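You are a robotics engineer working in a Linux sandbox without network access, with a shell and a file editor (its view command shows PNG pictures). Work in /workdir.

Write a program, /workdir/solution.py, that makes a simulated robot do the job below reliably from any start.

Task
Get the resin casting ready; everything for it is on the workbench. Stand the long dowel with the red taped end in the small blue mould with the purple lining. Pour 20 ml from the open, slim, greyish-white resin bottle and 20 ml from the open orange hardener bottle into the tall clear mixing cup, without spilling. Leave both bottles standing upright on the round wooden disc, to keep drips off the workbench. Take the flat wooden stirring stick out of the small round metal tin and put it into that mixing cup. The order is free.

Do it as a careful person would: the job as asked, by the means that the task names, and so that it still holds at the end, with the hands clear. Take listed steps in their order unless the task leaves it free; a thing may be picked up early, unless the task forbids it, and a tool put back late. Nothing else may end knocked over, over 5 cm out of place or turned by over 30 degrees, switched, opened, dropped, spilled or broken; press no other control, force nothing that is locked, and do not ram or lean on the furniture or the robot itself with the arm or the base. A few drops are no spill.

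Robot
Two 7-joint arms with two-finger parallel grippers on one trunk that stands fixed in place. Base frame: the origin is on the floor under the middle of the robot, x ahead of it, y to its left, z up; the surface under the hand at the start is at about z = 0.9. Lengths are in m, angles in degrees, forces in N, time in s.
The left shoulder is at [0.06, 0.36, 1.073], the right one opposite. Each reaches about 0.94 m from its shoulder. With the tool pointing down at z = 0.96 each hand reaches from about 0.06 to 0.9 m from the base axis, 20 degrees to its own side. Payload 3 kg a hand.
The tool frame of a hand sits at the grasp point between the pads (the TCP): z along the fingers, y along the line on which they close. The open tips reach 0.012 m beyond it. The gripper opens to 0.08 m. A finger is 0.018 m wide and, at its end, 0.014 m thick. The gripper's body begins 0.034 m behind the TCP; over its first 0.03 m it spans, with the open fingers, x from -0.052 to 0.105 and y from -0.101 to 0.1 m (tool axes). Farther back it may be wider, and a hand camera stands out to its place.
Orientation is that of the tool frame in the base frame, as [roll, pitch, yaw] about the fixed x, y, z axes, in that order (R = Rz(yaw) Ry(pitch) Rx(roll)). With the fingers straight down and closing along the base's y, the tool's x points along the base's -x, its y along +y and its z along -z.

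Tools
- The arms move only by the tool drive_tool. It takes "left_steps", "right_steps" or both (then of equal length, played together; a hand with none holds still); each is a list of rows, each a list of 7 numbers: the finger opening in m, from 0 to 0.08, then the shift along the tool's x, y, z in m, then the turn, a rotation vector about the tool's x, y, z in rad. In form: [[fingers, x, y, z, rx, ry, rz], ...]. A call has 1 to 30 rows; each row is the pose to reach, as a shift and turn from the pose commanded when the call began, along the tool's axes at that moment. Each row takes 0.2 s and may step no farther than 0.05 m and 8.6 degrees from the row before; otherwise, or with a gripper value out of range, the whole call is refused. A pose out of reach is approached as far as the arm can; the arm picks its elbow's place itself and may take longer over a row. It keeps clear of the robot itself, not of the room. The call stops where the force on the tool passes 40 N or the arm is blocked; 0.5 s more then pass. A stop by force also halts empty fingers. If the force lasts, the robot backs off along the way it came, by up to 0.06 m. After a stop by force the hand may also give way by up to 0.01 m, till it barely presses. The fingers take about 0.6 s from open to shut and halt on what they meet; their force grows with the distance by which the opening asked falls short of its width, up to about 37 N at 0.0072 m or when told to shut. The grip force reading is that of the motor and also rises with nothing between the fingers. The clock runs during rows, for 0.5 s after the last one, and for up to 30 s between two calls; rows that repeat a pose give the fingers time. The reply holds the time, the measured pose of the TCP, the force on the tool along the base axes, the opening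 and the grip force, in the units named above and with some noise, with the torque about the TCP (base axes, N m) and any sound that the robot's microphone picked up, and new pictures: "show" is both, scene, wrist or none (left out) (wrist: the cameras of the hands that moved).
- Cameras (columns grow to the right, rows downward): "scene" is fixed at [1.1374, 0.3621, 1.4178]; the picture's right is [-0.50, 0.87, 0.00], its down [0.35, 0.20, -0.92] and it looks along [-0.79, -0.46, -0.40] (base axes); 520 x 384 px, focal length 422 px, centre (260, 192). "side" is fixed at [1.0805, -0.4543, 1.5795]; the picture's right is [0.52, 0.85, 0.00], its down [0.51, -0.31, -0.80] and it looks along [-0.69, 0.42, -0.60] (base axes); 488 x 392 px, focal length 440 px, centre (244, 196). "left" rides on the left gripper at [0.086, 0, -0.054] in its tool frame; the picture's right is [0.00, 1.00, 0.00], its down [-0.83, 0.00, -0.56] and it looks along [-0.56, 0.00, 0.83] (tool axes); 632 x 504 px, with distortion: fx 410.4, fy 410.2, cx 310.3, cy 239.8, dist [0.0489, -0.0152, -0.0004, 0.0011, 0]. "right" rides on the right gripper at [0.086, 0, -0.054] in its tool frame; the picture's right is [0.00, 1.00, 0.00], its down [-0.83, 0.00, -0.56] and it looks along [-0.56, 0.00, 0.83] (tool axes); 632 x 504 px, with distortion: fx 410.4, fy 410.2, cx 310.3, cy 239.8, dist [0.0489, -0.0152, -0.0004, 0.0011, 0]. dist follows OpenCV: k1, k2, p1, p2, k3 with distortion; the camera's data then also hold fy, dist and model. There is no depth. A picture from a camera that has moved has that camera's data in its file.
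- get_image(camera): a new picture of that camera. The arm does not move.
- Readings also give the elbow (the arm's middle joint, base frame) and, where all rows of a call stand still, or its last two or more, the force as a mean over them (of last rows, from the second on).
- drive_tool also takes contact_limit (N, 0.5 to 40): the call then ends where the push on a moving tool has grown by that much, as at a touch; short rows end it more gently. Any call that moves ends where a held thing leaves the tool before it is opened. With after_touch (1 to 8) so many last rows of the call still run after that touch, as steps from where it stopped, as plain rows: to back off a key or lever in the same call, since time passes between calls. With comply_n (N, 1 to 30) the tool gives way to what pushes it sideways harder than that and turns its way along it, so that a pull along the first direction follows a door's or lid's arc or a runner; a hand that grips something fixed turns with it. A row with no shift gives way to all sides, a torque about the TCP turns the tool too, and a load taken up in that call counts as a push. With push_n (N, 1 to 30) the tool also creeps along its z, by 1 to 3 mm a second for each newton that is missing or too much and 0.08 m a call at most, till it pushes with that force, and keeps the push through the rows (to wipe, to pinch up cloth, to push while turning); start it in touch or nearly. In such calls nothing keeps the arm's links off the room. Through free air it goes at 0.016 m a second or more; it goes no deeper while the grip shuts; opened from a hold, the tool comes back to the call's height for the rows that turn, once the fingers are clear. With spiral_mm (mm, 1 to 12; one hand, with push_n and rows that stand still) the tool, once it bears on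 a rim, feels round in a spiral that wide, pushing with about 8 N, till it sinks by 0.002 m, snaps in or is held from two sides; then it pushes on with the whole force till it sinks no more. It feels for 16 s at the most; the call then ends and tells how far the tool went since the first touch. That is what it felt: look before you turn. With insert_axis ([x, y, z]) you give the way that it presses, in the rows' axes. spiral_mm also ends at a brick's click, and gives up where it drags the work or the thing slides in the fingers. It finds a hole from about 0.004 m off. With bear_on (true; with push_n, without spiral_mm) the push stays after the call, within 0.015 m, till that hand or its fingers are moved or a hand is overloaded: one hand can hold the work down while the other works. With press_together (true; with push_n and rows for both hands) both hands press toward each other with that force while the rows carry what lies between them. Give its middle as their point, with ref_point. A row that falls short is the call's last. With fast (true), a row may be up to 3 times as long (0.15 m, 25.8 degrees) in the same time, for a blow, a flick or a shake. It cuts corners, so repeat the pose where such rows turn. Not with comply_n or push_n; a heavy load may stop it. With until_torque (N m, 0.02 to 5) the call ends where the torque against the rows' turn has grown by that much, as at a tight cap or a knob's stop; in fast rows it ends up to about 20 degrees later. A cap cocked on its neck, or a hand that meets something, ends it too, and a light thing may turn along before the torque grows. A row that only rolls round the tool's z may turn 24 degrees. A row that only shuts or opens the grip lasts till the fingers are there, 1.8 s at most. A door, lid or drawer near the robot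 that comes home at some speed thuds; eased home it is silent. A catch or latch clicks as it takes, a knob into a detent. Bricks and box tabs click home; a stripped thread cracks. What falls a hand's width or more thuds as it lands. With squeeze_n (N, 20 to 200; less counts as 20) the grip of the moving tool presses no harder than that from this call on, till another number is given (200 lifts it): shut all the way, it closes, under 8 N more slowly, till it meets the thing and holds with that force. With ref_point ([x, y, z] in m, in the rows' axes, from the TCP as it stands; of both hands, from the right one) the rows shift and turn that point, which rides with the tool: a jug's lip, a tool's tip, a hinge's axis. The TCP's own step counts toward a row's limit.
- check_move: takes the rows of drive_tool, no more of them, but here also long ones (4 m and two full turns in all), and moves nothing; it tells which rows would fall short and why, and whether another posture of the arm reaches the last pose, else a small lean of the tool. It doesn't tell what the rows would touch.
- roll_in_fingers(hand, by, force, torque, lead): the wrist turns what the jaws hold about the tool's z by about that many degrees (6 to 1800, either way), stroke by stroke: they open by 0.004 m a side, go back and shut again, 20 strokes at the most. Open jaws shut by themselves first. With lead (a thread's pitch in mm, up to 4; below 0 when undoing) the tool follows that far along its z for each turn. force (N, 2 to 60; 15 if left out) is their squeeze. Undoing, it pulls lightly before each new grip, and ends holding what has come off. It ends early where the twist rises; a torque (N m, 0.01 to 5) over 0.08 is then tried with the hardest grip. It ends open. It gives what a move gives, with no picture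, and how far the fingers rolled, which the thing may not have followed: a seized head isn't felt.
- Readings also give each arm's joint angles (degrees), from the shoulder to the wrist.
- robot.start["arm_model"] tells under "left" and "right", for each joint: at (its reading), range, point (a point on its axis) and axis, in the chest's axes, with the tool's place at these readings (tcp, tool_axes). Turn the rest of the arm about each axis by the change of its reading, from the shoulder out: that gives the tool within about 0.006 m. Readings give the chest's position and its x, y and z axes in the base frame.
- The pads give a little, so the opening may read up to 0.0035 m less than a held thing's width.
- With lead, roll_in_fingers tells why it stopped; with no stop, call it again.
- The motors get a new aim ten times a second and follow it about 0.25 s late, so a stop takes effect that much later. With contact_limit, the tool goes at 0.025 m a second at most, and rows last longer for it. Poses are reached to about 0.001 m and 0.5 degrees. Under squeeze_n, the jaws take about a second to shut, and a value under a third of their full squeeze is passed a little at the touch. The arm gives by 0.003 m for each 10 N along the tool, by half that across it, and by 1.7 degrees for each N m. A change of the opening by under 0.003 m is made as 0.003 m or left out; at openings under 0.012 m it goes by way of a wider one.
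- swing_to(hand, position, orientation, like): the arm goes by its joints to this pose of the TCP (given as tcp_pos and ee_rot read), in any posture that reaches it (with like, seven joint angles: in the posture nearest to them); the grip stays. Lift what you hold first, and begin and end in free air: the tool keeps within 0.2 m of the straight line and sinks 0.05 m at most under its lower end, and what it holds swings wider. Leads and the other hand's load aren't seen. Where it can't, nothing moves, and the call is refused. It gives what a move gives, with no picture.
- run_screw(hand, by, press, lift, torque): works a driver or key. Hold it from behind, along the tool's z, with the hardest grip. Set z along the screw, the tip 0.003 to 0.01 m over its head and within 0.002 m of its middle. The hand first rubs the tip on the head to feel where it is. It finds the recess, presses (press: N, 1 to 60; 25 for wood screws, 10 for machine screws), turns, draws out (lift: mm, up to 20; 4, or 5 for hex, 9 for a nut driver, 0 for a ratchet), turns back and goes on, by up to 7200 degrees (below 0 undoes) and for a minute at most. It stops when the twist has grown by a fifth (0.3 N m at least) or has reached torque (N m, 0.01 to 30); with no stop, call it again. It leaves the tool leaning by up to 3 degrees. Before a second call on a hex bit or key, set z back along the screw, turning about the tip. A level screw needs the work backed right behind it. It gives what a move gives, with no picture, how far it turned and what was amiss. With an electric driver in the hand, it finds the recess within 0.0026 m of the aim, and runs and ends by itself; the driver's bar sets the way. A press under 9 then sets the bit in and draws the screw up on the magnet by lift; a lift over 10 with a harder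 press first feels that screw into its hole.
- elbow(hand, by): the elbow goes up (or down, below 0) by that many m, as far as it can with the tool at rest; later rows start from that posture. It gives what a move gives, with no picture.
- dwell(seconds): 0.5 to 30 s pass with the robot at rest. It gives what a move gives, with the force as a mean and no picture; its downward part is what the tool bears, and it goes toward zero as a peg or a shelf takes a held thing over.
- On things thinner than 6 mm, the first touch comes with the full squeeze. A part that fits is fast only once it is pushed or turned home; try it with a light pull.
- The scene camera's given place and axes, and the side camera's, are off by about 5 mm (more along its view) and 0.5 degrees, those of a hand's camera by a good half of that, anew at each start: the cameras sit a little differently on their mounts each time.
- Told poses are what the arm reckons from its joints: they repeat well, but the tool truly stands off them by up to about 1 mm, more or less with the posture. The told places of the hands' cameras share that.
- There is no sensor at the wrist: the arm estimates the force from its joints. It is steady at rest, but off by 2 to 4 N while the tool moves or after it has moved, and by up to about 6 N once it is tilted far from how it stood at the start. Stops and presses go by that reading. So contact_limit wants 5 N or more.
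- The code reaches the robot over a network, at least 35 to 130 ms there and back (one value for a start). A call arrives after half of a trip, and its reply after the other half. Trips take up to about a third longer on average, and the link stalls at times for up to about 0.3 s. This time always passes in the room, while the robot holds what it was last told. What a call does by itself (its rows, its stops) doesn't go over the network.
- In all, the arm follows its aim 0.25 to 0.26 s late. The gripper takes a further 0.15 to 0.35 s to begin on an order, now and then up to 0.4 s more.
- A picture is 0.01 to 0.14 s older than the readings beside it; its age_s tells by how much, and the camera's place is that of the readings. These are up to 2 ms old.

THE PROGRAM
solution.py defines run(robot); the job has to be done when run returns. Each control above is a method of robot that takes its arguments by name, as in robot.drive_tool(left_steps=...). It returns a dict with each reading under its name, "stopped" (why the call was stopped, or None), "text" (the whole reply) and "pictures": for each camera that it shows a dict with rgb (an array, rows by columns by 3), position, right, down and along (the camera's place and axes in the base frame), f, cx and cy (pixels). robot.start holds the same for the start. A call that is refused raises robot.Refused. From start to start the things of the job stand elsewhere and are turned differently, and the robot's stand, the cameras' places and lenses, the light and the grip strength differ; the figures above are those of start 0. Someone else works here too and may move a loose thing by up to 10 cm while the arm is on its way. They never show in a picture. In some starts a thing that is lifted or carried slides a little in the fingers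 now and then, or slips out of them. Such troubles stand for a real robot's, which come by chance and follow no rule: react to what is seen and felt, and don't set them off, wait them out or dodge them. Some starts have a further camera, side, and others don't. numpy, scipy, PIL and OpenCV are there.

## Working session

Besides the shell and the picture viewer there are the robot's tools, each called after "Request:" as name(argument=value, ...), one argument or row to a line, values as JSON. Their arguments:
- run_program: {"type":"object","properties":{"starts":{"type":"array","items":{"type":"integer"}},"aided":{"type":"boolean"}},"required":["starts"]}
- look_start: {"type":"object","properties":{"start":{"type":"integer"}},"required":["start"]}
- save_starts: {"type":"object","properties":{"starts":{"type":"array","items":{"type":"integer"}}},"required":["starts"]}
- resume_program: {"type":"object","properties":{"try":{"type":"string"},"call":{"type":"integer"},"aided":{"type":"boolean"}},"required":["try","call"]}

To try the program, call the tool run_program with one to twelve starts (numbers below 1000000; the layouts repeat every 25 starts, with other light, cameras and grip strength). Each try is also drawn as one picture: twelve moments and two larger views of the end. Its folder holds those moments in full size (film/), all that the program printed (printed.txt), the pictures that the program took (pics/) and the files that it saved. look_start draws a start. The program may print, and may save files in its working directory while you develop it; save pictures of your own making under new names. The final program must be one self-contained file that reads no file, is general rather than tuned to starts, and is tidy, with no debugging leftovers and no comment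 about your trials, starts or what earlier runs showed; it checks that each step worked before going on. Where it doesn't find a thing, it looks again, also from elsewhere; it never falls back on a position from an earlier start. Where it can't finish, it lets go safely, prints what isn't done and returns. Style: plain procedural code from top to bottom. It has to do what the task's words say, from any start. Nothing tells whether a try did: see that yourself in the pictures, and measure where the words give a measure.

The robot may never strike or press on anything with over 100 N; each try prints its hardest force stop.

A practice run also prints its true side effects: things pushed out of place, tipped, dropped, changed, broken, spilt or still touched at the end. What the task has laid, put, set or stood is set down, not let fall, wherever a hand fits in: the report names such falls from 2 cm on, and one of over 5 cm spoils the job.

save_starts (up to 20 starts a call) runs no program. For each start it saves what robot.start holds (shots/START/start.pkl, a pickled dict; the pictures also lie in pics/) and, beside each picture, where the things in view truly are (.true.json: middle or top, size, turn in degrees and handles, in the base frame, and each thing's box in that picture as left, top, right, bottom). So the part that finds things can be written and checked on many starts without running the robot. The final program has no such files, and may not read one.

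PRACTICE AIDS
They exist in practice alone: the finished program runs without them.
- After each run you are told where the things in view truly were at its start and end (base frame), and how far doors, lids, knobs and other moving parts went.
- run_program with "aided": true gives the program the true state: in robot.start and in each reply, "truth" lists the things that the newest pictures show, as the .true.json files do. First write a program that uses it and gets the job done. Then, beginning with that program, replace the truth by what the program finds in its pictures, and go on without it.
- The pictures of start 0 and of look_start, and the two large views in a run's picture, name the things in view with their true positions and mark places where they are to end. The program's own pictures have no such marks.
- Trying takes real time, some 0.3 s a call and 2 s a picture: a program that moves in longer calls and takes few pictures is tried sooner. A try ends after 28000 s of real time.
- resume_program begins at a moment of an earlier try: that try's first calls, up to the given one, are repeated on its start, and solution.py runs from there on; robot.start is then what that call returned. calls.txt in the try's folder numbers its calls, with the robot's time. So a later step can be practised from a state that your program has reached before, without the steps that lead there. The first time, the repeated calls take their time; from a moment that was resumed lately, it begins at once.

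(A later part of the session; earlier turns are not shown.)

```bash
cd /workdir; grep -h Poured runs/01[78]_*/printed.txt runs/02[56]_*/printed.txt | awk '{print $2}' | python3 -c "
import sys,numpy as np
v=np.array([float(x) for x in sys.stdin]);print(len(v),v.mean(),v.std(),v.min(),v.max())"; sed -n 600,1250p solution.py
```

```text
36 20.37222222222222 0.6825650604362892 19.1 21.6
def without(points, foot, radius):
    return points[apart(points, foot) > radius]


def fingers(opening):
    """Points on the fingers, in the tool's axes."""
    return np.array([(x, sign * (opening / 2 + y), z) for x in (-0.009, 0.009) for sign in (-1, 1)
                     for z in np.linspace(-0.03, 0.012, 6) for y in (0, 0.017 - 0.25 * z)])


# The gripper's body, its plug, the camera with its stalk, and the wrist, in the tool's axes.
PALM = box_shell((-0.028, 0.028), (-0.101, 0.101), (-0.11, -0.035))
HAND = np.vstack([PALM,
                  box_shell((-0.055, -0.028), (-0.02, 0.02), (-0.085, -0.042)),
                  box_shell((0.072, 0.115), (-0.022, 0.022), (-0.095, -0.048)),
                  box_shell((0.028, 0.072), (-0.015, 0.015), (-0.11, -0.075)),
                  circle([0, 0, -0.11], 0.088, 36), circle([0, 0, -0.15], 0.088, 36),
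                  *[circle([0, 0, z], 0.05, 18) for z in np.arange(-0.29, -0.16, 0.03)]])
LINK_RADIUS = 0.055


def arm_model(start, hand):
    """An arm's joints as twists in the base frame, with its tool's pose at the joint angles 'at'."""
    told = start['arm_model'][hand]
    chest = frame(start['chest position'], np.array(start['chest axes']).T)
    points, axes = carried(chest, told['point']), unit(told['axis']) @ chest[:3, :3].T
    twists = np.zeros((7, 4, 4))
    twists[:, :3, :3], twists[:, :3, 3] = np.cross(np.eye(3), axes[:, None]), np.cross(points, axes)
    tool = chest @ frame(told['tcp'], Rotation.from_matrix(np.array(told['tool_axes']).T).as_matrix())
    return SimpleNamespace(at=np.radians(told['at']), limits=np.radians(told['range']).T, twists=twists, tool=tool,
                           points=np.c_[points, np.ones(7)], axes=np.c_[axes, np.zeros(7)])


def forward(arm, joints):
    """The tool's pose, and a point and the axis of each joint."""
    angle = (joints - arm.at)[:, None, None]
    links = np.eye(4) + np.sin(angle) * arm.twists + (1 - np.cos(angle)) * arm.twists @ arm.twists
    for i in range(1, 7):
        links[i] = links[i - 1] @ links[i]
    return links[6] @ arm.tool, *(np.einsum('nij,nj->ni', links[:, :3], v) for v in (arm.points, arm.axes))


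def inverse(arm, pose, joints):
    """Joint angles near the given ones that bring the tool to a pose, or None."""
    low, high = arm.limits
    for _ in range(40):
        tool, points, axes = forward(arm, joints)
        error = np.concatenate([pose[:3, 3] - tool[:3, 3], 0.3 * cv2.Rodrigues(pose[:3, :3] @ tool[:3, :3].T)[0][:, 0]])
        if np.abs(error).max() < 0.001:
            return joints
        jacobian = np.hstack([np.cross(axes, tool[:3, 3] - points), 0.3 * axes]).T
        freedom = np.clip(np.minimum(joints - low, high - joints) / 0.5, 0.02, 1)
        step = freedom * (jacobian.T @ np.linalg.solve((jacobian * freedom) @ jacobian.T + 1e-4 * np.eye(6), error))
        joints = np.clip(joints + step * min(1, 0.4 / np.abs(step).max()), low + 0.03, high - 0.03)
    return None


def postures(arm, pose):
    """Some sets of joint angles, all with the elbow raised, that bring the tool to a pose."""
    seeds = [np.radians([-0.8 * swivel, 0, swivel, 110, 0, 80, arm.limits[:, 6].mean() * 180 / np.pi + roll])
             for swivel in (-45, 0, 45) for roll in (-70, 70)]
    found = []
    for joints in (inverse(arm, pose, seed) for seed in seeds):
        if joints is not None and all(np.abs(joints - known).max() > 0.3 for known in found):
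            found.append(joints)
    return found


def forearm(arm, joints):
    """The centres of balls that fill an arm from its elbow to its wrist."""
    _, points, axes = forward(arm, joints)
    return [share * points[3] + (1 - share) * points[4] + across * axes[5]
            for share in (0, 0.2, 0.4, 0.7, 1) for across in (-0.075, 0, 0.075)]


def arm_surface(arm, joints):
    """Points on the outside of a whole arm."""
    tool, points, axes = forward(arm, joints)
    centres = [*forearm(arm, joints), *np.linspace(points[1] - 0.2 * UP, points[1], 5), *np.linspace(points[1], points[3], 7),
               points[1] - 0.075 * axes[1], points[1] + 0.075 * axes[1]]
    ball = LINK_RADIUS * unit(box_shell(*[(-0.025, 0.025)] * 3))
    return np.vstack([carried(tool, HAND), *[centre + ball for centre in centres]])


def hand_room(poses, obstacles, load):
    """The least distance of the hand from the obstacles and the bench top; its load may come nearer to them."""
    points = np.array([carried(pose, np.vstack([HAND, load])) for pose in poses])
    distance = obstacles.query(points, distance_upper_bound=0.04)[0]
    distance[:, len(HAND):] = 3 * distance[:, len(HAND):] - 0.012
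    return min(distance.min(), points[:, :len(HAND), 2].min() - BENCH - 0.005, 0.04)


def rehearse(arm, joints, poses, obstacles):
    """How far, at the least, the joints stay from their limits and the links from the obstacles along these poses."""
    slack, centres = 180.0, []
    for pose in poses:
        joints = inverse(arm, pose, joints)
        if joints is None:
            return 0.0, 0.0
        unstretched = joints[3] - np.radians(30)
        slack = min(slack, np.degrees(min(unstretched, *(joints - arm.limits[0]), *(arm.limits[1] - joints))))
        centres.append(forearm(arm, joints))
    centres = np.vstack(centres)
    nearest = obstacles.query(centres, distance_upper_bound=0.1)[0].min()
    return slack, min(nearest, centres[:, 2].min() - BENCH, centres[:, 0].min() - BACK) - LINK_RADIUS


def ranked(arm, paths, obstacles, joints, load):
    """The paths that the arm can follow without touching anything, best first, as (merit, key, posture at the start).

    paths maps keys to lists of poses. Without joints, the arm may take any posture at a path's start."""
    found = []
    for key, path in paths.items():
        if hand_room(path, obstacles, load) < 0.006:
            continue
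        poses = in_steps(path, 0.03, 12)
        room = hand_room(poses, obstacles, load)
        if room < 0.006:
            continue
        for start in postures(arm, path[0]) if joints is None else [joints]:
            slack, link_room = rehearse(arm, start, poses, obstacles)
            if slack > 4 and link_room > 0.006:
                found.append((1 / (20 / slack + 0.03 / min(room, link_room)), key, start))
    return sorted(found, key=lambda entry: -entry[0])


# ---------------------------------------------------------------- moving and looking

class Trouble(Exception):
    """A step did not work out."""


def tool_pose(job, hand):
    return frame(job.now[hand + '_tcp_pos'], Rotation.from_euler('xyz', job.now[hand + '_ee_rot'], degrees=True).as_matrix())


def joint_angles(job, hand):
    return np.radians(job.now[hand + '_joint angles'])


def finger_gap(job, hand):
    return job.now[hand + '_gripper_width']


def holds(job, hand):
    """Whether the fingers are shut on something."""
    return job.opening[hand] == 0 and finger_gap(job, hand) > 0.0006


def play(job, hand, poses, **extras):
    """Drive through poses, one for each row; tells why the arm stopped early, or None."""
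    for first in range(0, len(poses), 30):
        to_tool = np.linalg.inv(tool_pose(job, hand))
        steps = [to_tool @ pose for pose in poses[first:first + 30]]
        rows = [[job.opening[hand], *step[:3, 3].tolist(), *rotvec(step[:3, :3]).tolist()] for step in steps]
        job.now = job.robot.drive_tool(**{hand + '_steps': rows}, **extras)
        if job.now['stopped']:
            return job.now['stopped']
        distance, angle = gap(tool_pose(job, hand), poses[first + len(rows) - 1])
        if distance > 0.006 or angle > 2.5:
            return f'it fell short by {distance:.3f} m and {angle:.0f} degrees'
    return None


def move(job, hand, *path, pace=0.04, swing=7, **extras):
    """Go through the poses of a path in straight lines; pace and swing are the most that a row shifts and turns."""
    poses = in_steps([tool_pose(job, hand), *path], pace, swing)
    stopped = play(job, hand, poses + poses[-1:], **extras)
    if stopped:
        job.now = job.robot.dwell(seconds=1)  # fingers that have lost their hold are still closing
        raise Trouble(f'the {hand} arm stopped: {stopped}')


def set_fingers(job, hand, opening):
    job.opening[hand] = opening
    play(job, hand, [tool_pose(job, hand)] * 3)


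def swing_to(job, hand, pose, joints):
    """Go by the joints to a pose high above the bench."""
    try:
        job.now = job.robot.swing_to(hand=hand, position=pose[:3, 3].tolist(), like=np.degrees(joints).tolist(),
                                     orientation=Rotation.from_matrix(pose[:3, :3]).as_euler('xyz', degrees=True).tolist())
    except job.robot.Refused as refusal:
        raise Trouble(f'the {hand} arm did not swing: {refusal}') from refusal
    if job.now['stopped']:
        raise Trouble(f"the {hand} arm stopped: {job.now['stopped']}")


def touch(job, hand, pose):
    """Creep toward a pose until the tool meets something; tells whether it did."""
    for _ in range(5):
        before = tool_pose(job, hand)
        stopped = play(job, hand, in_steps([before, pose], 0.0015, 1), contact_limit=6)
        if not stopped or gap(before, tool_pose(job, hand))[0] < 0.001:
            break
    return bool(stopped)


def sign_of(hand):
    return 1 if hand == 'left' else -1


def other(hand):
    return 'right' if hand == 'left' else 'left'


def hovering(job, hand, pose, z):
    """A pose moved to height z and drawn into the arm's easy reach."""
    shoulder = at_height(job.arm[hand].points[0], z)
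    offset = at_height(pose[:3, 3], z) - shoulder
    return frame(shoulder + unit(offset) * np.clip(np.linalg.norm(offset), 0.33, 0.62), pose[:3, :3])


def park(job, hand):
    """Bring an empty hand to its resting place, high up at its own side."""
    rest, pose = frame([0.38, 0.55 * sign_of(hand), 1.33], aim(0, 90)), tool_pose(job, hand)
    if pose[2, 3] < SURVEY_HEIGHT - 0.02:
        path = [pose, raised(pose, max(pose[2, 3], HOVER - 0.06)), hovering(job, hand, pose, SURVEY_HEIGHT)]
        play(job, hand, in_steps(path, 0.04, 7))
    if gap(pose, rest)[0] > 0.01:
        try:
            swing_to(job, hand, rest, np.radians([-15, -35, -15, 118, -10, 92, -28]))
        except Trouble:
            move(job, hand, rest)


def picture(job, hand):
    """A hand camera's picture, taken once the arm has come to rest."""
    job.now = job.robot.dwell(seconds=0.5)
    return job.robot.get_image(camera=hand)['pictures'][hand]


def look(job, hand):
    view = make_view(picture(job, hand), finger_gap(job, hand), job.mount[hand])
    tint(view, job.bench[hand])
    return view


def survey_half(job, hand, shift):
    """Picture a hand's half of the bench from all round; the first survey also calibrates its camera."""
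    job.opening[hand] = 0.08
    views = []
    for x, y, azimuth, pitch in SURVEY:
        pose = frame(shift + [x, y * sign_of(hand), SURVEY_HEIGHT], aim(azimuth * sign_of(hand), pitch))
        move(job, hand, pose, pace=0.045, swing=8)
        views.append(make_view(picture(job, hand), 0.08, np.zeros(6)))
    park(job, hand)
    if hand not in job.mount:
        job.mount[hand] = calibrate(views)
    for view in views:
        view['eye'], view['axes'] = mounted(view, job.mount[hand])
    job.bench[hand] = bench_colour(views)
    for view in views:
        tint(view, job.bench[hand])
    return views


def survey(job):
    """Picture the whole bench and map what stands on it; after each setback the viewpoints differ."""
    shift = 0.025 * heading(130 * job.setbacks) * (job.setbacks > 0)
    for hand in HANDS:
        park(job, hand)
    job.views = []
    for hand in HANDS:
        job.views += survey_half(job, hand, shift)
    job.clutter = find_clutter(job.views)
    job.found, job.rods = {}, {}


def locate(job, name):
    """The foot of one of the round things in the latest survey."""
    if name not in job.found:
        for area in [around(job.seen[name], 0.03), WORK_AREA] if name in job.seen else [WORK_AREA]:
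            foot, score = find(name, job.views, area)
            if score > SURE[name] and (area == WORK_AREA or apart(foot, job.seen[name]) < 0.005):
                break
        else:
            raise Trouble(f'the {name} is not to be found')
        job.found[name] = job.seen[name] = foot
    return job.found[name]


def relocate(job, name, foot):
    """Note that one of the round things has been moved since the survey."""
    job.clutter = without(job.clutter, job.found[name], RINGS[name][1][0] + 0.02)
    job.found[name] = job.seen[name] = foot


def obstacles_round(job, *names):
    """What stands on the bench, with the tin and these further holders as their bare walls."""
    points = np.vstack([job.clutter, *job.rods.values()])
    for name in ('tin', *names):
        radius, height = RINGS[name][1]
        points = np.vstack([without(points, locate(job, name), radius + 0.02), column(locate(job, name), radius, height)])
    return points


def options(job, hand, paths, obstacles, load, joints=None):
    """The paths that are clear of the obstacles and of the other arm, best first."""
    others = arm_surface(job.arm[other(hand)], joint_angles(job, other(hand)))
    return ranked(job.arm[hand], paths, cKDTree(np.vstack([obstacles, others])), joints, load)


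def best_untried(job, found, what):
    """The key and the posture of the best of some options, those tried before counting less."""
    if not found:
        raise Trouble(f'there is no clear way to {what}')
    _, key, joints = max(found, key=lambda option: option[0] / 3 ** job.tried[what, option[1]])
    job.tried[what, key] += 1
    return key, joints


def choose(job, hand, paths, obstacles, load, what):
    """The key of the best path that starts from the arm's present posture."""
    return best_untried(job, options(job, hand, paths, obstacles, load, joint_angles(job, hand)), what)[0]


def lookouts(hand, place, facing=None):
    """Ways down to poses from which a hand's camera sees a place, looking along facing if that is given."""
    paths = {}
    for azimuth in range(0, 181, 15):
        way = heading(-azimuth * sign_of(hand))
        for pitch, distance in ((65, 0.33), (80, 0.33), (66, 0.41)) if facing is None or abs(way @ facing) > 0.6 else ():
            axes = aim(bearing(way), pitch)
            pose = frame(at_height(place - distance * way, BENCH + 0.27) - axes @ CAMERA, axes)
            paths[azimuth, pitch] = [raised(pose, SURVEY_HEIGHT), pose]
    return paths


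def watch(job, hand, name, place, facing=None):
    """Have a free hand find a thing near a place, from up to three lookouts; returns its foot and the view."""
    paths = lookouts(hand, place, facing)
    for _ in range(3):
        key, joints = best_untried(job, options(job, hand, paths, obstacles_round(job, 'cup'), NOTHING), f'look at the {name}')
        high, pose = paths[key]
        paths = {further: path for further, path in paths.items() if abs(further[0] - key[0]) > 20}
< truncated lines 340-354 >
...:-1], shifted(lift[0], 0.05 * way), pace=0.02)
    touch(job, hand, shifted(lift[0], -0.003 * way))


def let_go(job):
    """Open the fingers a little and take both hands out of the way."""
    for hand in HANDS:
        set_fingers(job, hand, min(0.08, max(job.opening[hand], finger_gap(job, hand) + 0.02)))
    for hand in sorted(HANDS, key=lambda hand: -tool_pose(job, hand)[2, 3]):
        park(job, hand)


# ---------------------------------------------------------------- the bottles

# The tool's pose in a bottle's axes: from behind and above, with the camera underneath, facing the bottle.
BOTTLE_GRIP = frame([-0.001, 0, 0.089], aim(0, 55))
CARRY = BENCH + 0.165
BORE = 0.02
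DOSE = 20e-6 / (np.pi * BORE ** 2)
LEVELS = np.arange(0.02, 0.082, 0.0002)

# A bottle tilted by 82 degrees keeps about this level, and each further degree takes so much off it.
KEPT, KEPT_PER_DEGREE = 0.0605, 0.00335


def standing(foot, azimuth):
    return frame(foot, turn(UP, azimuth))


def backed_off(pose):
    """A pose that holds a standing bottle, drawn back till the fingers are clear of it."""
    return shifted(pose, 0.025 * UP - 0.055 * unit(pose[:3, 2] * [1, 1, 0]))


def grab_paths(foot):
    paths = {}
    for azimuth in range(-60, 196, 15):
        grasp = standing(foot, azimuth) @ BOTTLE_GRIP
        far = shifted(grasp, 0.1 * UP - 0.11 * heading(azimuth))
        paths[azimuth] = [raised(far, HOVER), far, backed_off(grasp), grasp, shifted(grasp, (CARRY - foot[2]) * UP)]
    return paths


def pouring(cup, way, tilt):
    """A bottle's pose at some tilt, with its lip over the cup and its body clear of the rim.

    way gives the azimuth toward which it tilts and how far it is spun about its own axis."""
    azimuth, spin = way
    sin, cos = np.sin(np.radians(tilt)), np.cos(np.radians(tilt))
    neck, length = BOTTLE[-1]
    bulge = BOTTLE[1, 0] - neck
    to_rim = min(length, (CUP_RADIUS + 0.01 + bulge * cos) / max(sin, 0.01))
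    lip = cup - 0.008 * heading(azimuth) + (CUP_HEIGHT + 0.021 + bulge * sin + to_rim * max(cos, 0)) * UP
    axes = turn(UP, azimuth) @ turn([0, 1, 0], tilt)
    return frame(lip - axes @ [neck, 0, length], axes @ turn(UP, spin))


def pour_paths(start, grip, cup):
    paths = {}
    for way in product(range(30, 161, 10), (-35, -20, 0, 25)):
        poses = [pouring(cup, way, tilt) @ grip for tilt in (0, 30, 45, 60, 98)]
        paths[way] = [start, raised(poses[0], start[2, 3]), *poses]
    return paths


def place_paths(start, grip, disc, alone):
    """Ways to stand a bottle on the disc; the first one goes to the far side, to leave room for the second."""
    paths = {}
    for azimuth in range(0, 196, 15):
        for aside in [0] if alone else range(0, 360, 45):
            down = standing(disc + DISC_HEIGHT * UP + 0.048 * heading(azimuth + aside), azimuth) @ grip
            paths[azimuth, aside] = [start, raised(down, start[2, 3]), down, backed_off(down), raised(backed_off(down), HOVER)]
    return paths


def wall_points(radius, angles, heights):
    """Points of a bottle's wall in its own axes; the angles count from the side that faces the camera."""
    angle, height = np.meshgrid(np.radians(angles), heights)
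    return np.stack([-radius * np.cos(angle), radius * np.sin(angle), height], -1)


def print_azimuth(name, views, foot):
    """The azimuth toward which one of the two printed panels of a standing bottle faces; the other is opposite."""
    wall = wall_points(BOTTLE[1, 0], np.arange(0, 360, 5), np.arange(0.036, 0.086, 0.002))
    out, total = unit(wall[0] * [1, 1, 0]), 0
    for view in views:
        pixels, blue = project(view, foot + wall), view['log'][..., 2]
        seen = (out @ unit((view['eye'] - foot) * [1, 1, 0]) > 0.55) & (sample(view['free'], pixels).min(0) > 0.99)
        if seen.sum() > 4:
            ink = blur(np.abs(blue - blur(blue, 2)), 1) if name == 'resin' else -view['yellow']
            inked = np.median(sample(ink, pixels), 0)[seen]
            total += (inked - inked.mean()) @ (out[seen] @ [1, 1j, 0]) ** 2
    return np.degrees(np.angle(total)) / 2


def unprinted(name, view):
    """A mask of the pixels that show neither the print of that bottle's label nor a glint."""
    blue = view['log'][..., 2]
    if name == 'resin':
        marked = cv2.morphologyEx(blue, cv2.MORPH_BLACKHAT, np.ones((15, 15))) > 0.15
        marked |= cv2.morphologyEx(blue, cv2.MORPH_TOPHAT, np.ones((1, 41))) > 0.3
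    else:
        marked = cv2.morphologyEx(blue, cv2.MORPH_TOPHAT, np.ones((13, 13))) > 0.22
    return 1 - cv2.dilate(marked.astype(np.float32), np.ones((3, 3)))


def rise(view, image, mask, angles, depth):
    """For each level, from -1 to 1: how the image rises across it, along an arc of the liquid's edge."""
    pixels = project(view, wall_points(BORE, angles, LEVELS))
    seen = (sample(mask, pixels) > 0.99).astype(float)
    offsets = np.arange(-60, 61) * (LEVELS[1] - LEVELS[0])
    means, shares = [], []
    for sign in (1, -1):
        band = np.exp(-0.5 * (offsets / depth) ** 2) * (sign * offsets > 0)
        shares.append(ndimage.correlate1d(seen, band / band.sum(), axis=0))
        means.append(ndimage.correlate1d(seen * sample(image, pixels), band / band.sum(), axis=0) / (shares[-1] + 1e-6))
    weight = above(np.minimum(*shares), 0.3, 1)
    return (np.tanh(means[0] - means[1]) * weight).sum(1) / (weight.sum(1) + 5)


def level_evidence(name, view):
    """For each level, how much the near and the far edge of the liquid's surface show there."""
    red, yellow, light, mask = view['red'], view['yellow'], view['light'], unprinted(name, view)
    near, far = np.linspace(-72, 72, 90), np.linspace(100, 260, 90)
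    if name == 'resin':
        edges = [((red - yellow) / 0.03, near, 0.0008), ((light + 2 * red) / 0.06, far, 0.0008)]
    else:
        edges = [((-red - 0.5 * yellow) / 0.13, near, 0.0008), ((yellow - 0.3 * red) / 0.13, far, 0.0008),
                 (-red / 0.5, near, 0.004)]
    return ndimage.gaussian_filter1d(sum(rise(view, image, mask, angles, depth) for image, angles, depth in edges), 2)


def slide_between(before, view, level):
    """The pose that a held bottle has slid to between two views given in its axes, or None if it has stayed.

    The bottle's print and outline are followed from one view to the other; a roll about its axis is left out."""
    heights = np.arange(-0.002, 0.1, 0.0008)
    angles = np.degrees(np.arcsin(np.linspace(-0.97, 0.97, 43)))
    wall = wall_points(BOTTLE[1, 0], angles, heights[np.abs(heights - level + 0.005) > 0.01]).reshape(-1, 3)
    patterns, layers = [sample(layer, project(before, wall)) for layer in edge_layers(before)], edge_layers(view)
    pivot, usual = BOTTLE_GRIP[2, 3] * UP, np.array([0.003, 0.001, 0.004, 6, 3, 1])

    def shown(layer, changes, points=wall):
        return sample(layer, project(view, [carried(pose, points) for pose in slides(pivot, changes)]))

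    tries = variants(np.zeros(6), (0.004, 0, 0.018, 10, 12, 0), (3, 1, 25, 5, 7, 1))
    rough = likeness(shown(layers[0], tries, wall[::5]), patterns[0][::5]) - 0.03 * np.linalg.norm(tries / usual, axis=1)
    fits = [np.zeros(6)]
    for x in [np.zeros(6), *[tries[np.argmax(rough + (tries[:, 3] == roll))] for roll in np.unique(tries[:, 3])]]:
        for layer, pattern in 2 * [(layers[0], patterns[0])] + 3 * [(layers[1], patterns[1])] + 4 * [(layers[2], patterns[2])]:
            found = shown(layer, np.vstack([x, x + 0.05 * np.diag(usual), x - 0.05 * np.diag(usual)])) / pattern.std()
            slopes, error = (found[1:7] - found[7:]) / 0.1, found[0] - pattern / pattern.std()
            weighted = slopes / (1 + 2 * error ** 2)
            x = x - usual * np.linalg.solve(weighted @ slopes.T + 70 * np.eye(6), weighted @ error + 70 * x / usual)
        fits.append(x)
    match = likeness(shown(layers[2], np.array(fits)), patterns[2])
    best = fits[np.argmax(match)] * [1, 1, 1, 0, 1, 1]
    return slides(pivot, best[None])[0] if match.max() > match[0] + 0.08 else None


def bottle_pose(job, hold):
    return tool_pose(job, 'right') @ np.linalg.inv(hold.grip)


def bottle_load(hold):
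    """Points on a held bottle and on the fingers, in the tool's axes."""
    return np.vstack([carried(np.linalg.inv(hold.grip), column(np.zeros(3), BOTTLE[1, 0], BOTTLE[-1, 1])), fingers(0.08)])


def upright(job, hold):
    """The tool's pose that holds the bottle upright at carrying height, where it is."""
    pose = bottle_pose(job, hold)
    return standing(at_height(pose[:3, 3], CARRY), bearing(pose[:3, 1]) - 90) @ hold.grip


def check_grip(job, name):
    if not BOTTLE[1, 0] - 0.003 < 0.5 * finger_gap(job, 'right') < BOTTLE[1, 0] + 0.001:
        raise Trouble(f'the fingers are not round the body of the {name} bottle')


def look_at_held(job, hold):
    """A new view, the same in the held bottle's axes, and the pose that the bottle has slid to, if it has."""
    check_grip(job, hold.name)
    view = look(job, 'right')
    close = {**view, 'eye': hold.view['eye'], 'axes': hold.view['axes']}
    return view, close, slide_between(hold.view, close, hold.level)


def check_hold(job, hold):
    """Look at the upright held bottle and note any slide; returns whether it slid, and the view of what lies round it."""
    view, close, moved = look_at_held(job, hold)
    if moved is not None:
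        back = np.linalg.inv(moved)
        hold.grip, close['eye'], close['axes'] = back @ hold.grip, carried(back, close['eye']), back[:3, :3] @ close['axes']
    hold.view = close
    hide(view, carried(bottle_pose(job, hold), column(-0.003 * UP, 0.023, 0.1)))
    return moved is not None, view


def read_level(hold, goal):
    """The level in the held bottle, or None where it doesn't show clearly; a goal narrows down where it may be."""
    low, high = (2.2 * DOSE, 1) if goal is None else (goal - 0.5 * DOSE, goal + 1.2 * DOSE)
    evidence = level_evidence(hold.name, hold.view) * (LEVELS > low) * (LEVELS < high)
    level = LEVELS[np.argmax(evidence)]
    rival = evidence[np.abs(LEVELS - level) > 0.0025].max()
    return level if evidence.max() > max(0.4, 1.6 * rival) else None


def take_bottle(job, name, foot):
    """Grip a standing bottle, with its print turned aside if that can be; returns the hold and the path of the lift."""
    paths, printed = grab_paths(foot), print_azimuth(name, job.views, foot)
    found = [(merit * (1.15 - above(abs(heading(azimuth) @ heading(printed)), 0.35, 0.95)), azimuth, joints)
             for merit, azimuth, joints in options(job, 'right', paths, obstacles_round(job, 'cup'), fingers(0.08))]
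    azimuth, joints = best_untried(job, found, f'take the {name}')
    hover, far, near, grasp, lifted = paths[azimuth]
    swing_to(job, 'right', hover, joints)
    for pose, leeway in ((far, 0.02), (near, 0.011)):
        move(job, 'right', pose)
        seen, score = find(name, [look(job, 'right')], around(foot, 0.03), foot[2])
        if score < 0.35 or abs((seen - foot) @ heading(azimuth)) > leeway or abs((seen - foot) @ heading(azimuth + 90)) > 0.008:
            raise Trouble(f'the {name} bottle is no longer where it was')
    move(job, 'right', grasp, pace=0.015)
    set_fingers(job, 'right', 0)
    check_grip(job, name)
    hold = SimpleNamespace(name=name, grip=BOTTLE_GRIP, doubts=0, view=look(job, 'right'))
    back = np.linalg.inv(bottle_pose(job, hold))
    hold.view['eye'], hold.view['axes'] = carried(back, hold.view['eye']), back[:3, :3] @ hold.view['axes']
    hold.level = LEVELS[np.argmax(level_evidence(name, hold.view))]
    return hold, [grasp, lifted]


def bring_over_cup(job, hold):
    """Hold the bottle upright over the cup, placed for pouring; returns the way of pouring."""
    move(job, 'right', upright(job, hold), pace=0.02)
    paths = pour_paths(tool_pose(job, 'right'), hold.grip, locate(job, 'cup'))
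    way = choose(job, 'right', paths, obstacles_round(job, 'cup'), bottle_load(hold), f'pour the {hold.name}')
    move(job, 'right', *paths[way][1:3], pace=0.03)
    return way


def dip(job, hold, cup, way, tilt):
    """Tilt the bottle over the cup, let it run and right it again; returns the tilt reached, or None if it was stopped.

    Just before it begins to run, the dip is broken off if the bottle seems to have slid in the fingers."""
    def tilt_through(*tilts):
        path = [tool_pose(job, 'right'), *[pouring(cup, way, t) @ hold.grip for t in tilts]]
        return play(job, 'right', in_steps(path, 0.045, 8.3))

    stopped = tilt_through(*np.arange(0, tilt - 10, 7), tilt - 9, tilt - 6, tilt - 4, tilt - 4)
    moved = None if stopped or hold.doubts > 2 else look_at_held(job, hold)[2]
    if moved is not None and max(np.divide(gap(moved, np.eye(4)), (0.002, 0.6))) > 1:
        hold.doubts += 1
    elif not stopped:
        stopped = tilt_through(tilt - 2.5, tilt - 1, tilt, tilt)
        job.now = job.robot.dwell(seconds=0.5 if stopped else 4)
    reached = np.degrees(np.arccos(min(bottle_pose(job, hold)[2, 2], 1)))
    move(job, 'right', *[pouring(cup, way, t) @ hold.grip for t in np.linspace(max(reached - 5, 0), 0, 12)], swing=8.3)
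    job.now = job.robot.dwell(seconds=1)
    return None if stopped else reached


def pour(job, hold):
    """Pour the dose into the cup in a few dips, each one aimed by how far the level fell in the one before."""
    kept, gauged, tilt, way, unclear = KEPT, False, None, None, 0
    for _ in range(24):
        if way is None:
            way, kept, gauged, tilt = bring_over_cup(job, hold), min(kept - 0.001, KEPT), False, None
        cup = locate(job, 'cup')
        slid, view = check_hold(job, hold)
        seen, score = find('cup', [view], around(cup, 0.03))
        gone = score < 0.7 * SURE['cup']
        if gone:
            move(job, 'right', shifted(upright(job, hold), 0.08 * UP), pace=0.02)
            seen, _ = watch(job, 'left', 'cup', cup)
        if gone or slid or apart(seen, cup) > 0.006:
            relocate(job, 'cup', seen)
            way, kept = None, kept - 0.002 * slid
            continue
        level = read_level(hold, job.goal.get(hold.name))
        if level is None:
            way, unclear = None, unclear + 1
            if unclear > 2:
                break
            continue
        if tilt is not None:
            least, gauged = level + KEPT_PER_DEGREE * (tilt - 82), hold.level - level > 0.0005
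            kept = least if gauged else max(kept, least + 0.0005)
        hold.level = level
        rest = level - job.goal.setdefault(hold.name, level - DOSE)
        if rest < 0.0008:
            job.poured[hold.name] = 20 * (1 - rest / DOSE)
            return
        fall = min(0.8 * rest - 0.0002, DOSE if gauged else 0.007)
        wanted = 82 + (kept - level + fall) / KEPT_PER_DEGREE
        if wanted > 98:
            break
        tilt = dip(job, hold, cup, way, wanted)
        if tilt is None:
            way = None
    raise Trouble(f'the {hold.name} could not be measured out')
```

View /workdir/runs/026_start127/film.png

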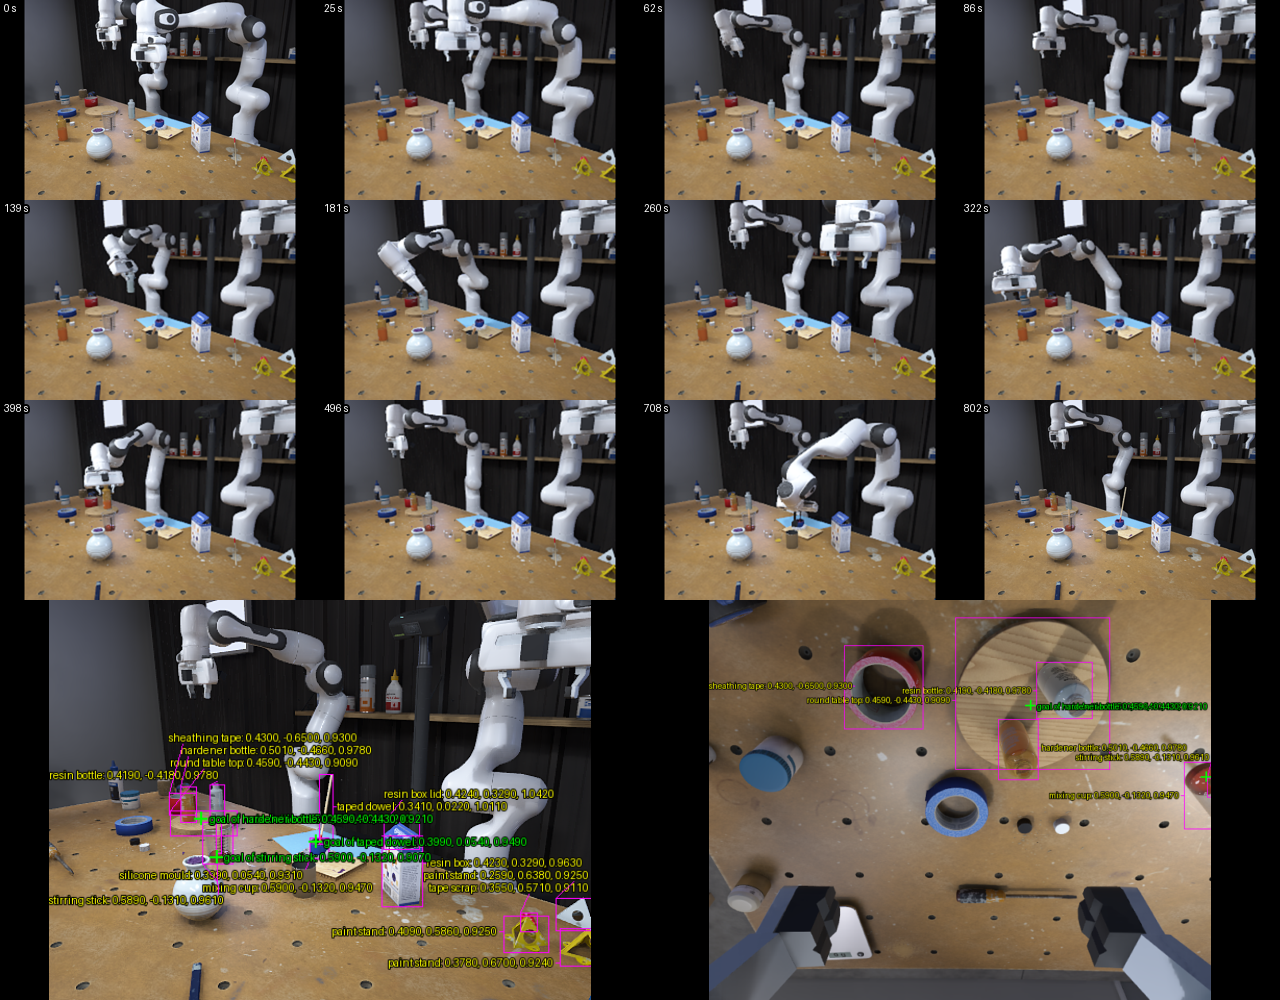

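```bash
cd /workdir; cat dev/off.py
```

```text
import json,glob,pickle,os,sys,time
for f in sorted(glob.glob('/workdir/src/p*.py')): exec(compile(open(f).read(),f,'exec'))
np.set_printoptions(precision=4,suppress=True,linewidth=200)
def loadpic(f):
    p=json.load(open(f.replace('.png','.json')))
    for k in('position','right','down','along','dist'):
        if k in p: p[k]=np.array(p[k],float)
    p['rgb']=cv2.imread(f)[:,:,::-1].copy(); return p
def truth(s):
    T={}
    for f in glob.glob(f'/workdir/shots/{s%25}/pics/*.true.json'):
        for o in json.load(open(f))['things']: T[o['name']]=o
    return T
def start_of(s): return pickle.load(open(f'/workdir/shots/{s%25}/start.pkl','rb'))
def sno(run): return int(run.split('start')[-1])
def save(im,f='/tmp/t.png'):
    im=np.clip(im,0,255).astype(np.uint8); cv2.imwrite(f,im[:,:,::-1] if im.ndim==3 else im)
def tile(ims,n):
    ims=list(ims)
    while len(ims)%n: ims.append(ims[0]*0)
    return np.vstack([np.hstack(ims[i:i+n]) for i in range(0,len(ims),n)])
NAMES={'cup':'mixing cup','disc':'round table top','tin':'stick tin','mould':'silicone mould','resin':'resin bottle','hardener':'hardener bottle'}
OLD=['/workdir/runs/007_start3']+[f'/workdir/runs/008_start{s}' for s in(1,4,5,6,8,9,10,11,13,14)]
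def first_survey(run,hand,n=None):
    n=n or (8 if int(os.path.basename(run)[:3])<12 else 10)
    fs=sorted(f for f in glob.glob(run+f'/pics/*_{hand}.png') if '000_' not in f)[:n]
    V=[make_view(loadpic(f),0.08,np.zeros(6)) for f in fs]
    c='/workdir/dev/cache_'+os.path.basename(run)+hand+'.pkl'
    if os.path.exists(c): M=pickle.load(open(c,'rb'))
    else: M=calibrate(V); pickle.dump(M,open(c,'wb'))
    for v in V: v['eye'],v['axes']=mounted(v,M)
    B=bench_colour(V)
    for v in V: tint(v,B)
    return V,M,B
def load_run(run):
    run='/workdir/runs/'+run if not run.startswith('/') else run
    D=pickle.load(open(run+'/log.pkl','rb')); D['run']=run
    D['pics']=[e for e in D['log'] if e['call']=='get_image']
    for e,f in zip(D['pics'],[f for f in sorted(glob.glob(run+'/pics/*.png')) if '/000_' not in f]): e['file']=f
    return D
def entry_tool(e,h): return frame(e['now'][h+'_tcp_pos'],Rotation.from_euler('xyz',e['now'][h+'_ee_rot'],degrees=True).as_matrix())
def entry_view(D,e):
    h=e['cam']; f=e['file']
    v=make_view(loadpic(f),e['now'][h+'_gripper_width'],D['mount'][h]); tint(v,D['bench'][h]); return v
def entry_truth(e,name):
    o=[o for o in e['truth'] if o['name']==NAMES.get(name,name)]; return o[0] if o else None
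NAMES.update(dowel='taped dowel',stick='stirring stick')
def note(job,*a): pass
def survey_of(run):
    """views of the first survey of a run (cached mounts)"""
    return first_survey(run,'left')[0]+first_survey(run,'right')[0]
ALL=OLD+['/workdir/runs/010_start2','/workdir/runs/010_start7']
def fake_job(s):
    st=start_of(s); job=SimpleNamespace(now=dict(st),arm={h:arm_model(st,h) for h in HANDS},tried=Counter())
    for h in HANDS:
        q=inverse(job.arm[h],frame([0.38,0.55*sign_of(h),1.33],aim(0,90)),np.radians([-15,-35,-15,118,-10,92,-28])); job.now[h+'_joint angles']=np.degrees(q)
    return job
def true_rod(o,L):
    way=np.cos(np.radians(o['tilt']))*heading(o['yaw'])+np.sin(np.radians(o['tilt']))*UP
    return np.array(o['centre'])-0.5*L*way,way
def height_map(C,k=4,extra=()):
    H=np.zeros((160,280))
    ij=lambda p:(min(159,max(0,int(round((p[0]-WORK_AREA[0])/CELL)))),min(279,max(0,int(round((p[1]-WORK_AREA[2])/CELL)))))
    for p in C: H[ij(p)]=max(H[ij(p)],p[2]-BENCH)
    im=cv2.applyColorMap((H/0.17*255).astype(np.uint8),cv2.COLORMAP_TURBO)[:,:,::-1].copy()
    for p in extra: im[ij(p)]=255
    return cv2.resize(im,None,fx=k,fy=k,interpolation=cv2.INTER_NEAREST)
def surveys(D):
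    """list of (entries) of each survey"""
    S=[e for e in D['pics'] if e['tag']=='survey']; n=20 if int(os.path.basename(D['run'])[:3])>=12 else 16
    return [S[i:i+n] for i in range(0,len(S)-n+1,n)]
def truth_in(es,name):
    for e in es:
        o=entry_truth(e,name)
        if o: return o
def crop(v,p,r,size=200):
    c=project(v,np.array([p]))[0]; k=v['K'][0,0]*r/np.linalg.norm(p-v['eye'])
    if not (0<c[0]<632 and 0<c[1]<504): return None
    M=np.array([[size/2/k,0,size/2-c[0]*size/2/k],[0,size/2/k,size/2-c[1]*size/2/k]])
    return cv2.warpAffine(v['rgb'],M,(size,size),flags=cv2.INTER_CUBIC)
def final_surveys(run):
    """lists of the views of each survey of a run without log"""
    run='/workdir/runs/'+run
    cal={h:first_survey(run,h)[1] for h in HANDS}
    fs=[f for f in sorted(glob.glob(run+'/pics/*.png'),key=lambda f:int(os.path.basename(f).split('_')[0])) if '/000_' not in f]
    hi=[f for f in fs if json.load(open(f.replace('.png','.json')))['position'][2]>1.29]
    out=[]
    for i in range(0,len(hi)-19,20):
        def load(i=i):
            V=[]
            for h,part in zip(HANDS,(hi[i:i+10],hi[i+10:i+20])):
                assert all(h in f for f in part),part
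                W=[make_view(loadpic(f),0.08,cal[h]) for f in part]; B=bench_colour(W)
                for v in W: tint(v,B)
                V+=W
            return V
        out.append(load)
    return out
def dev_error(*a): return ''
```

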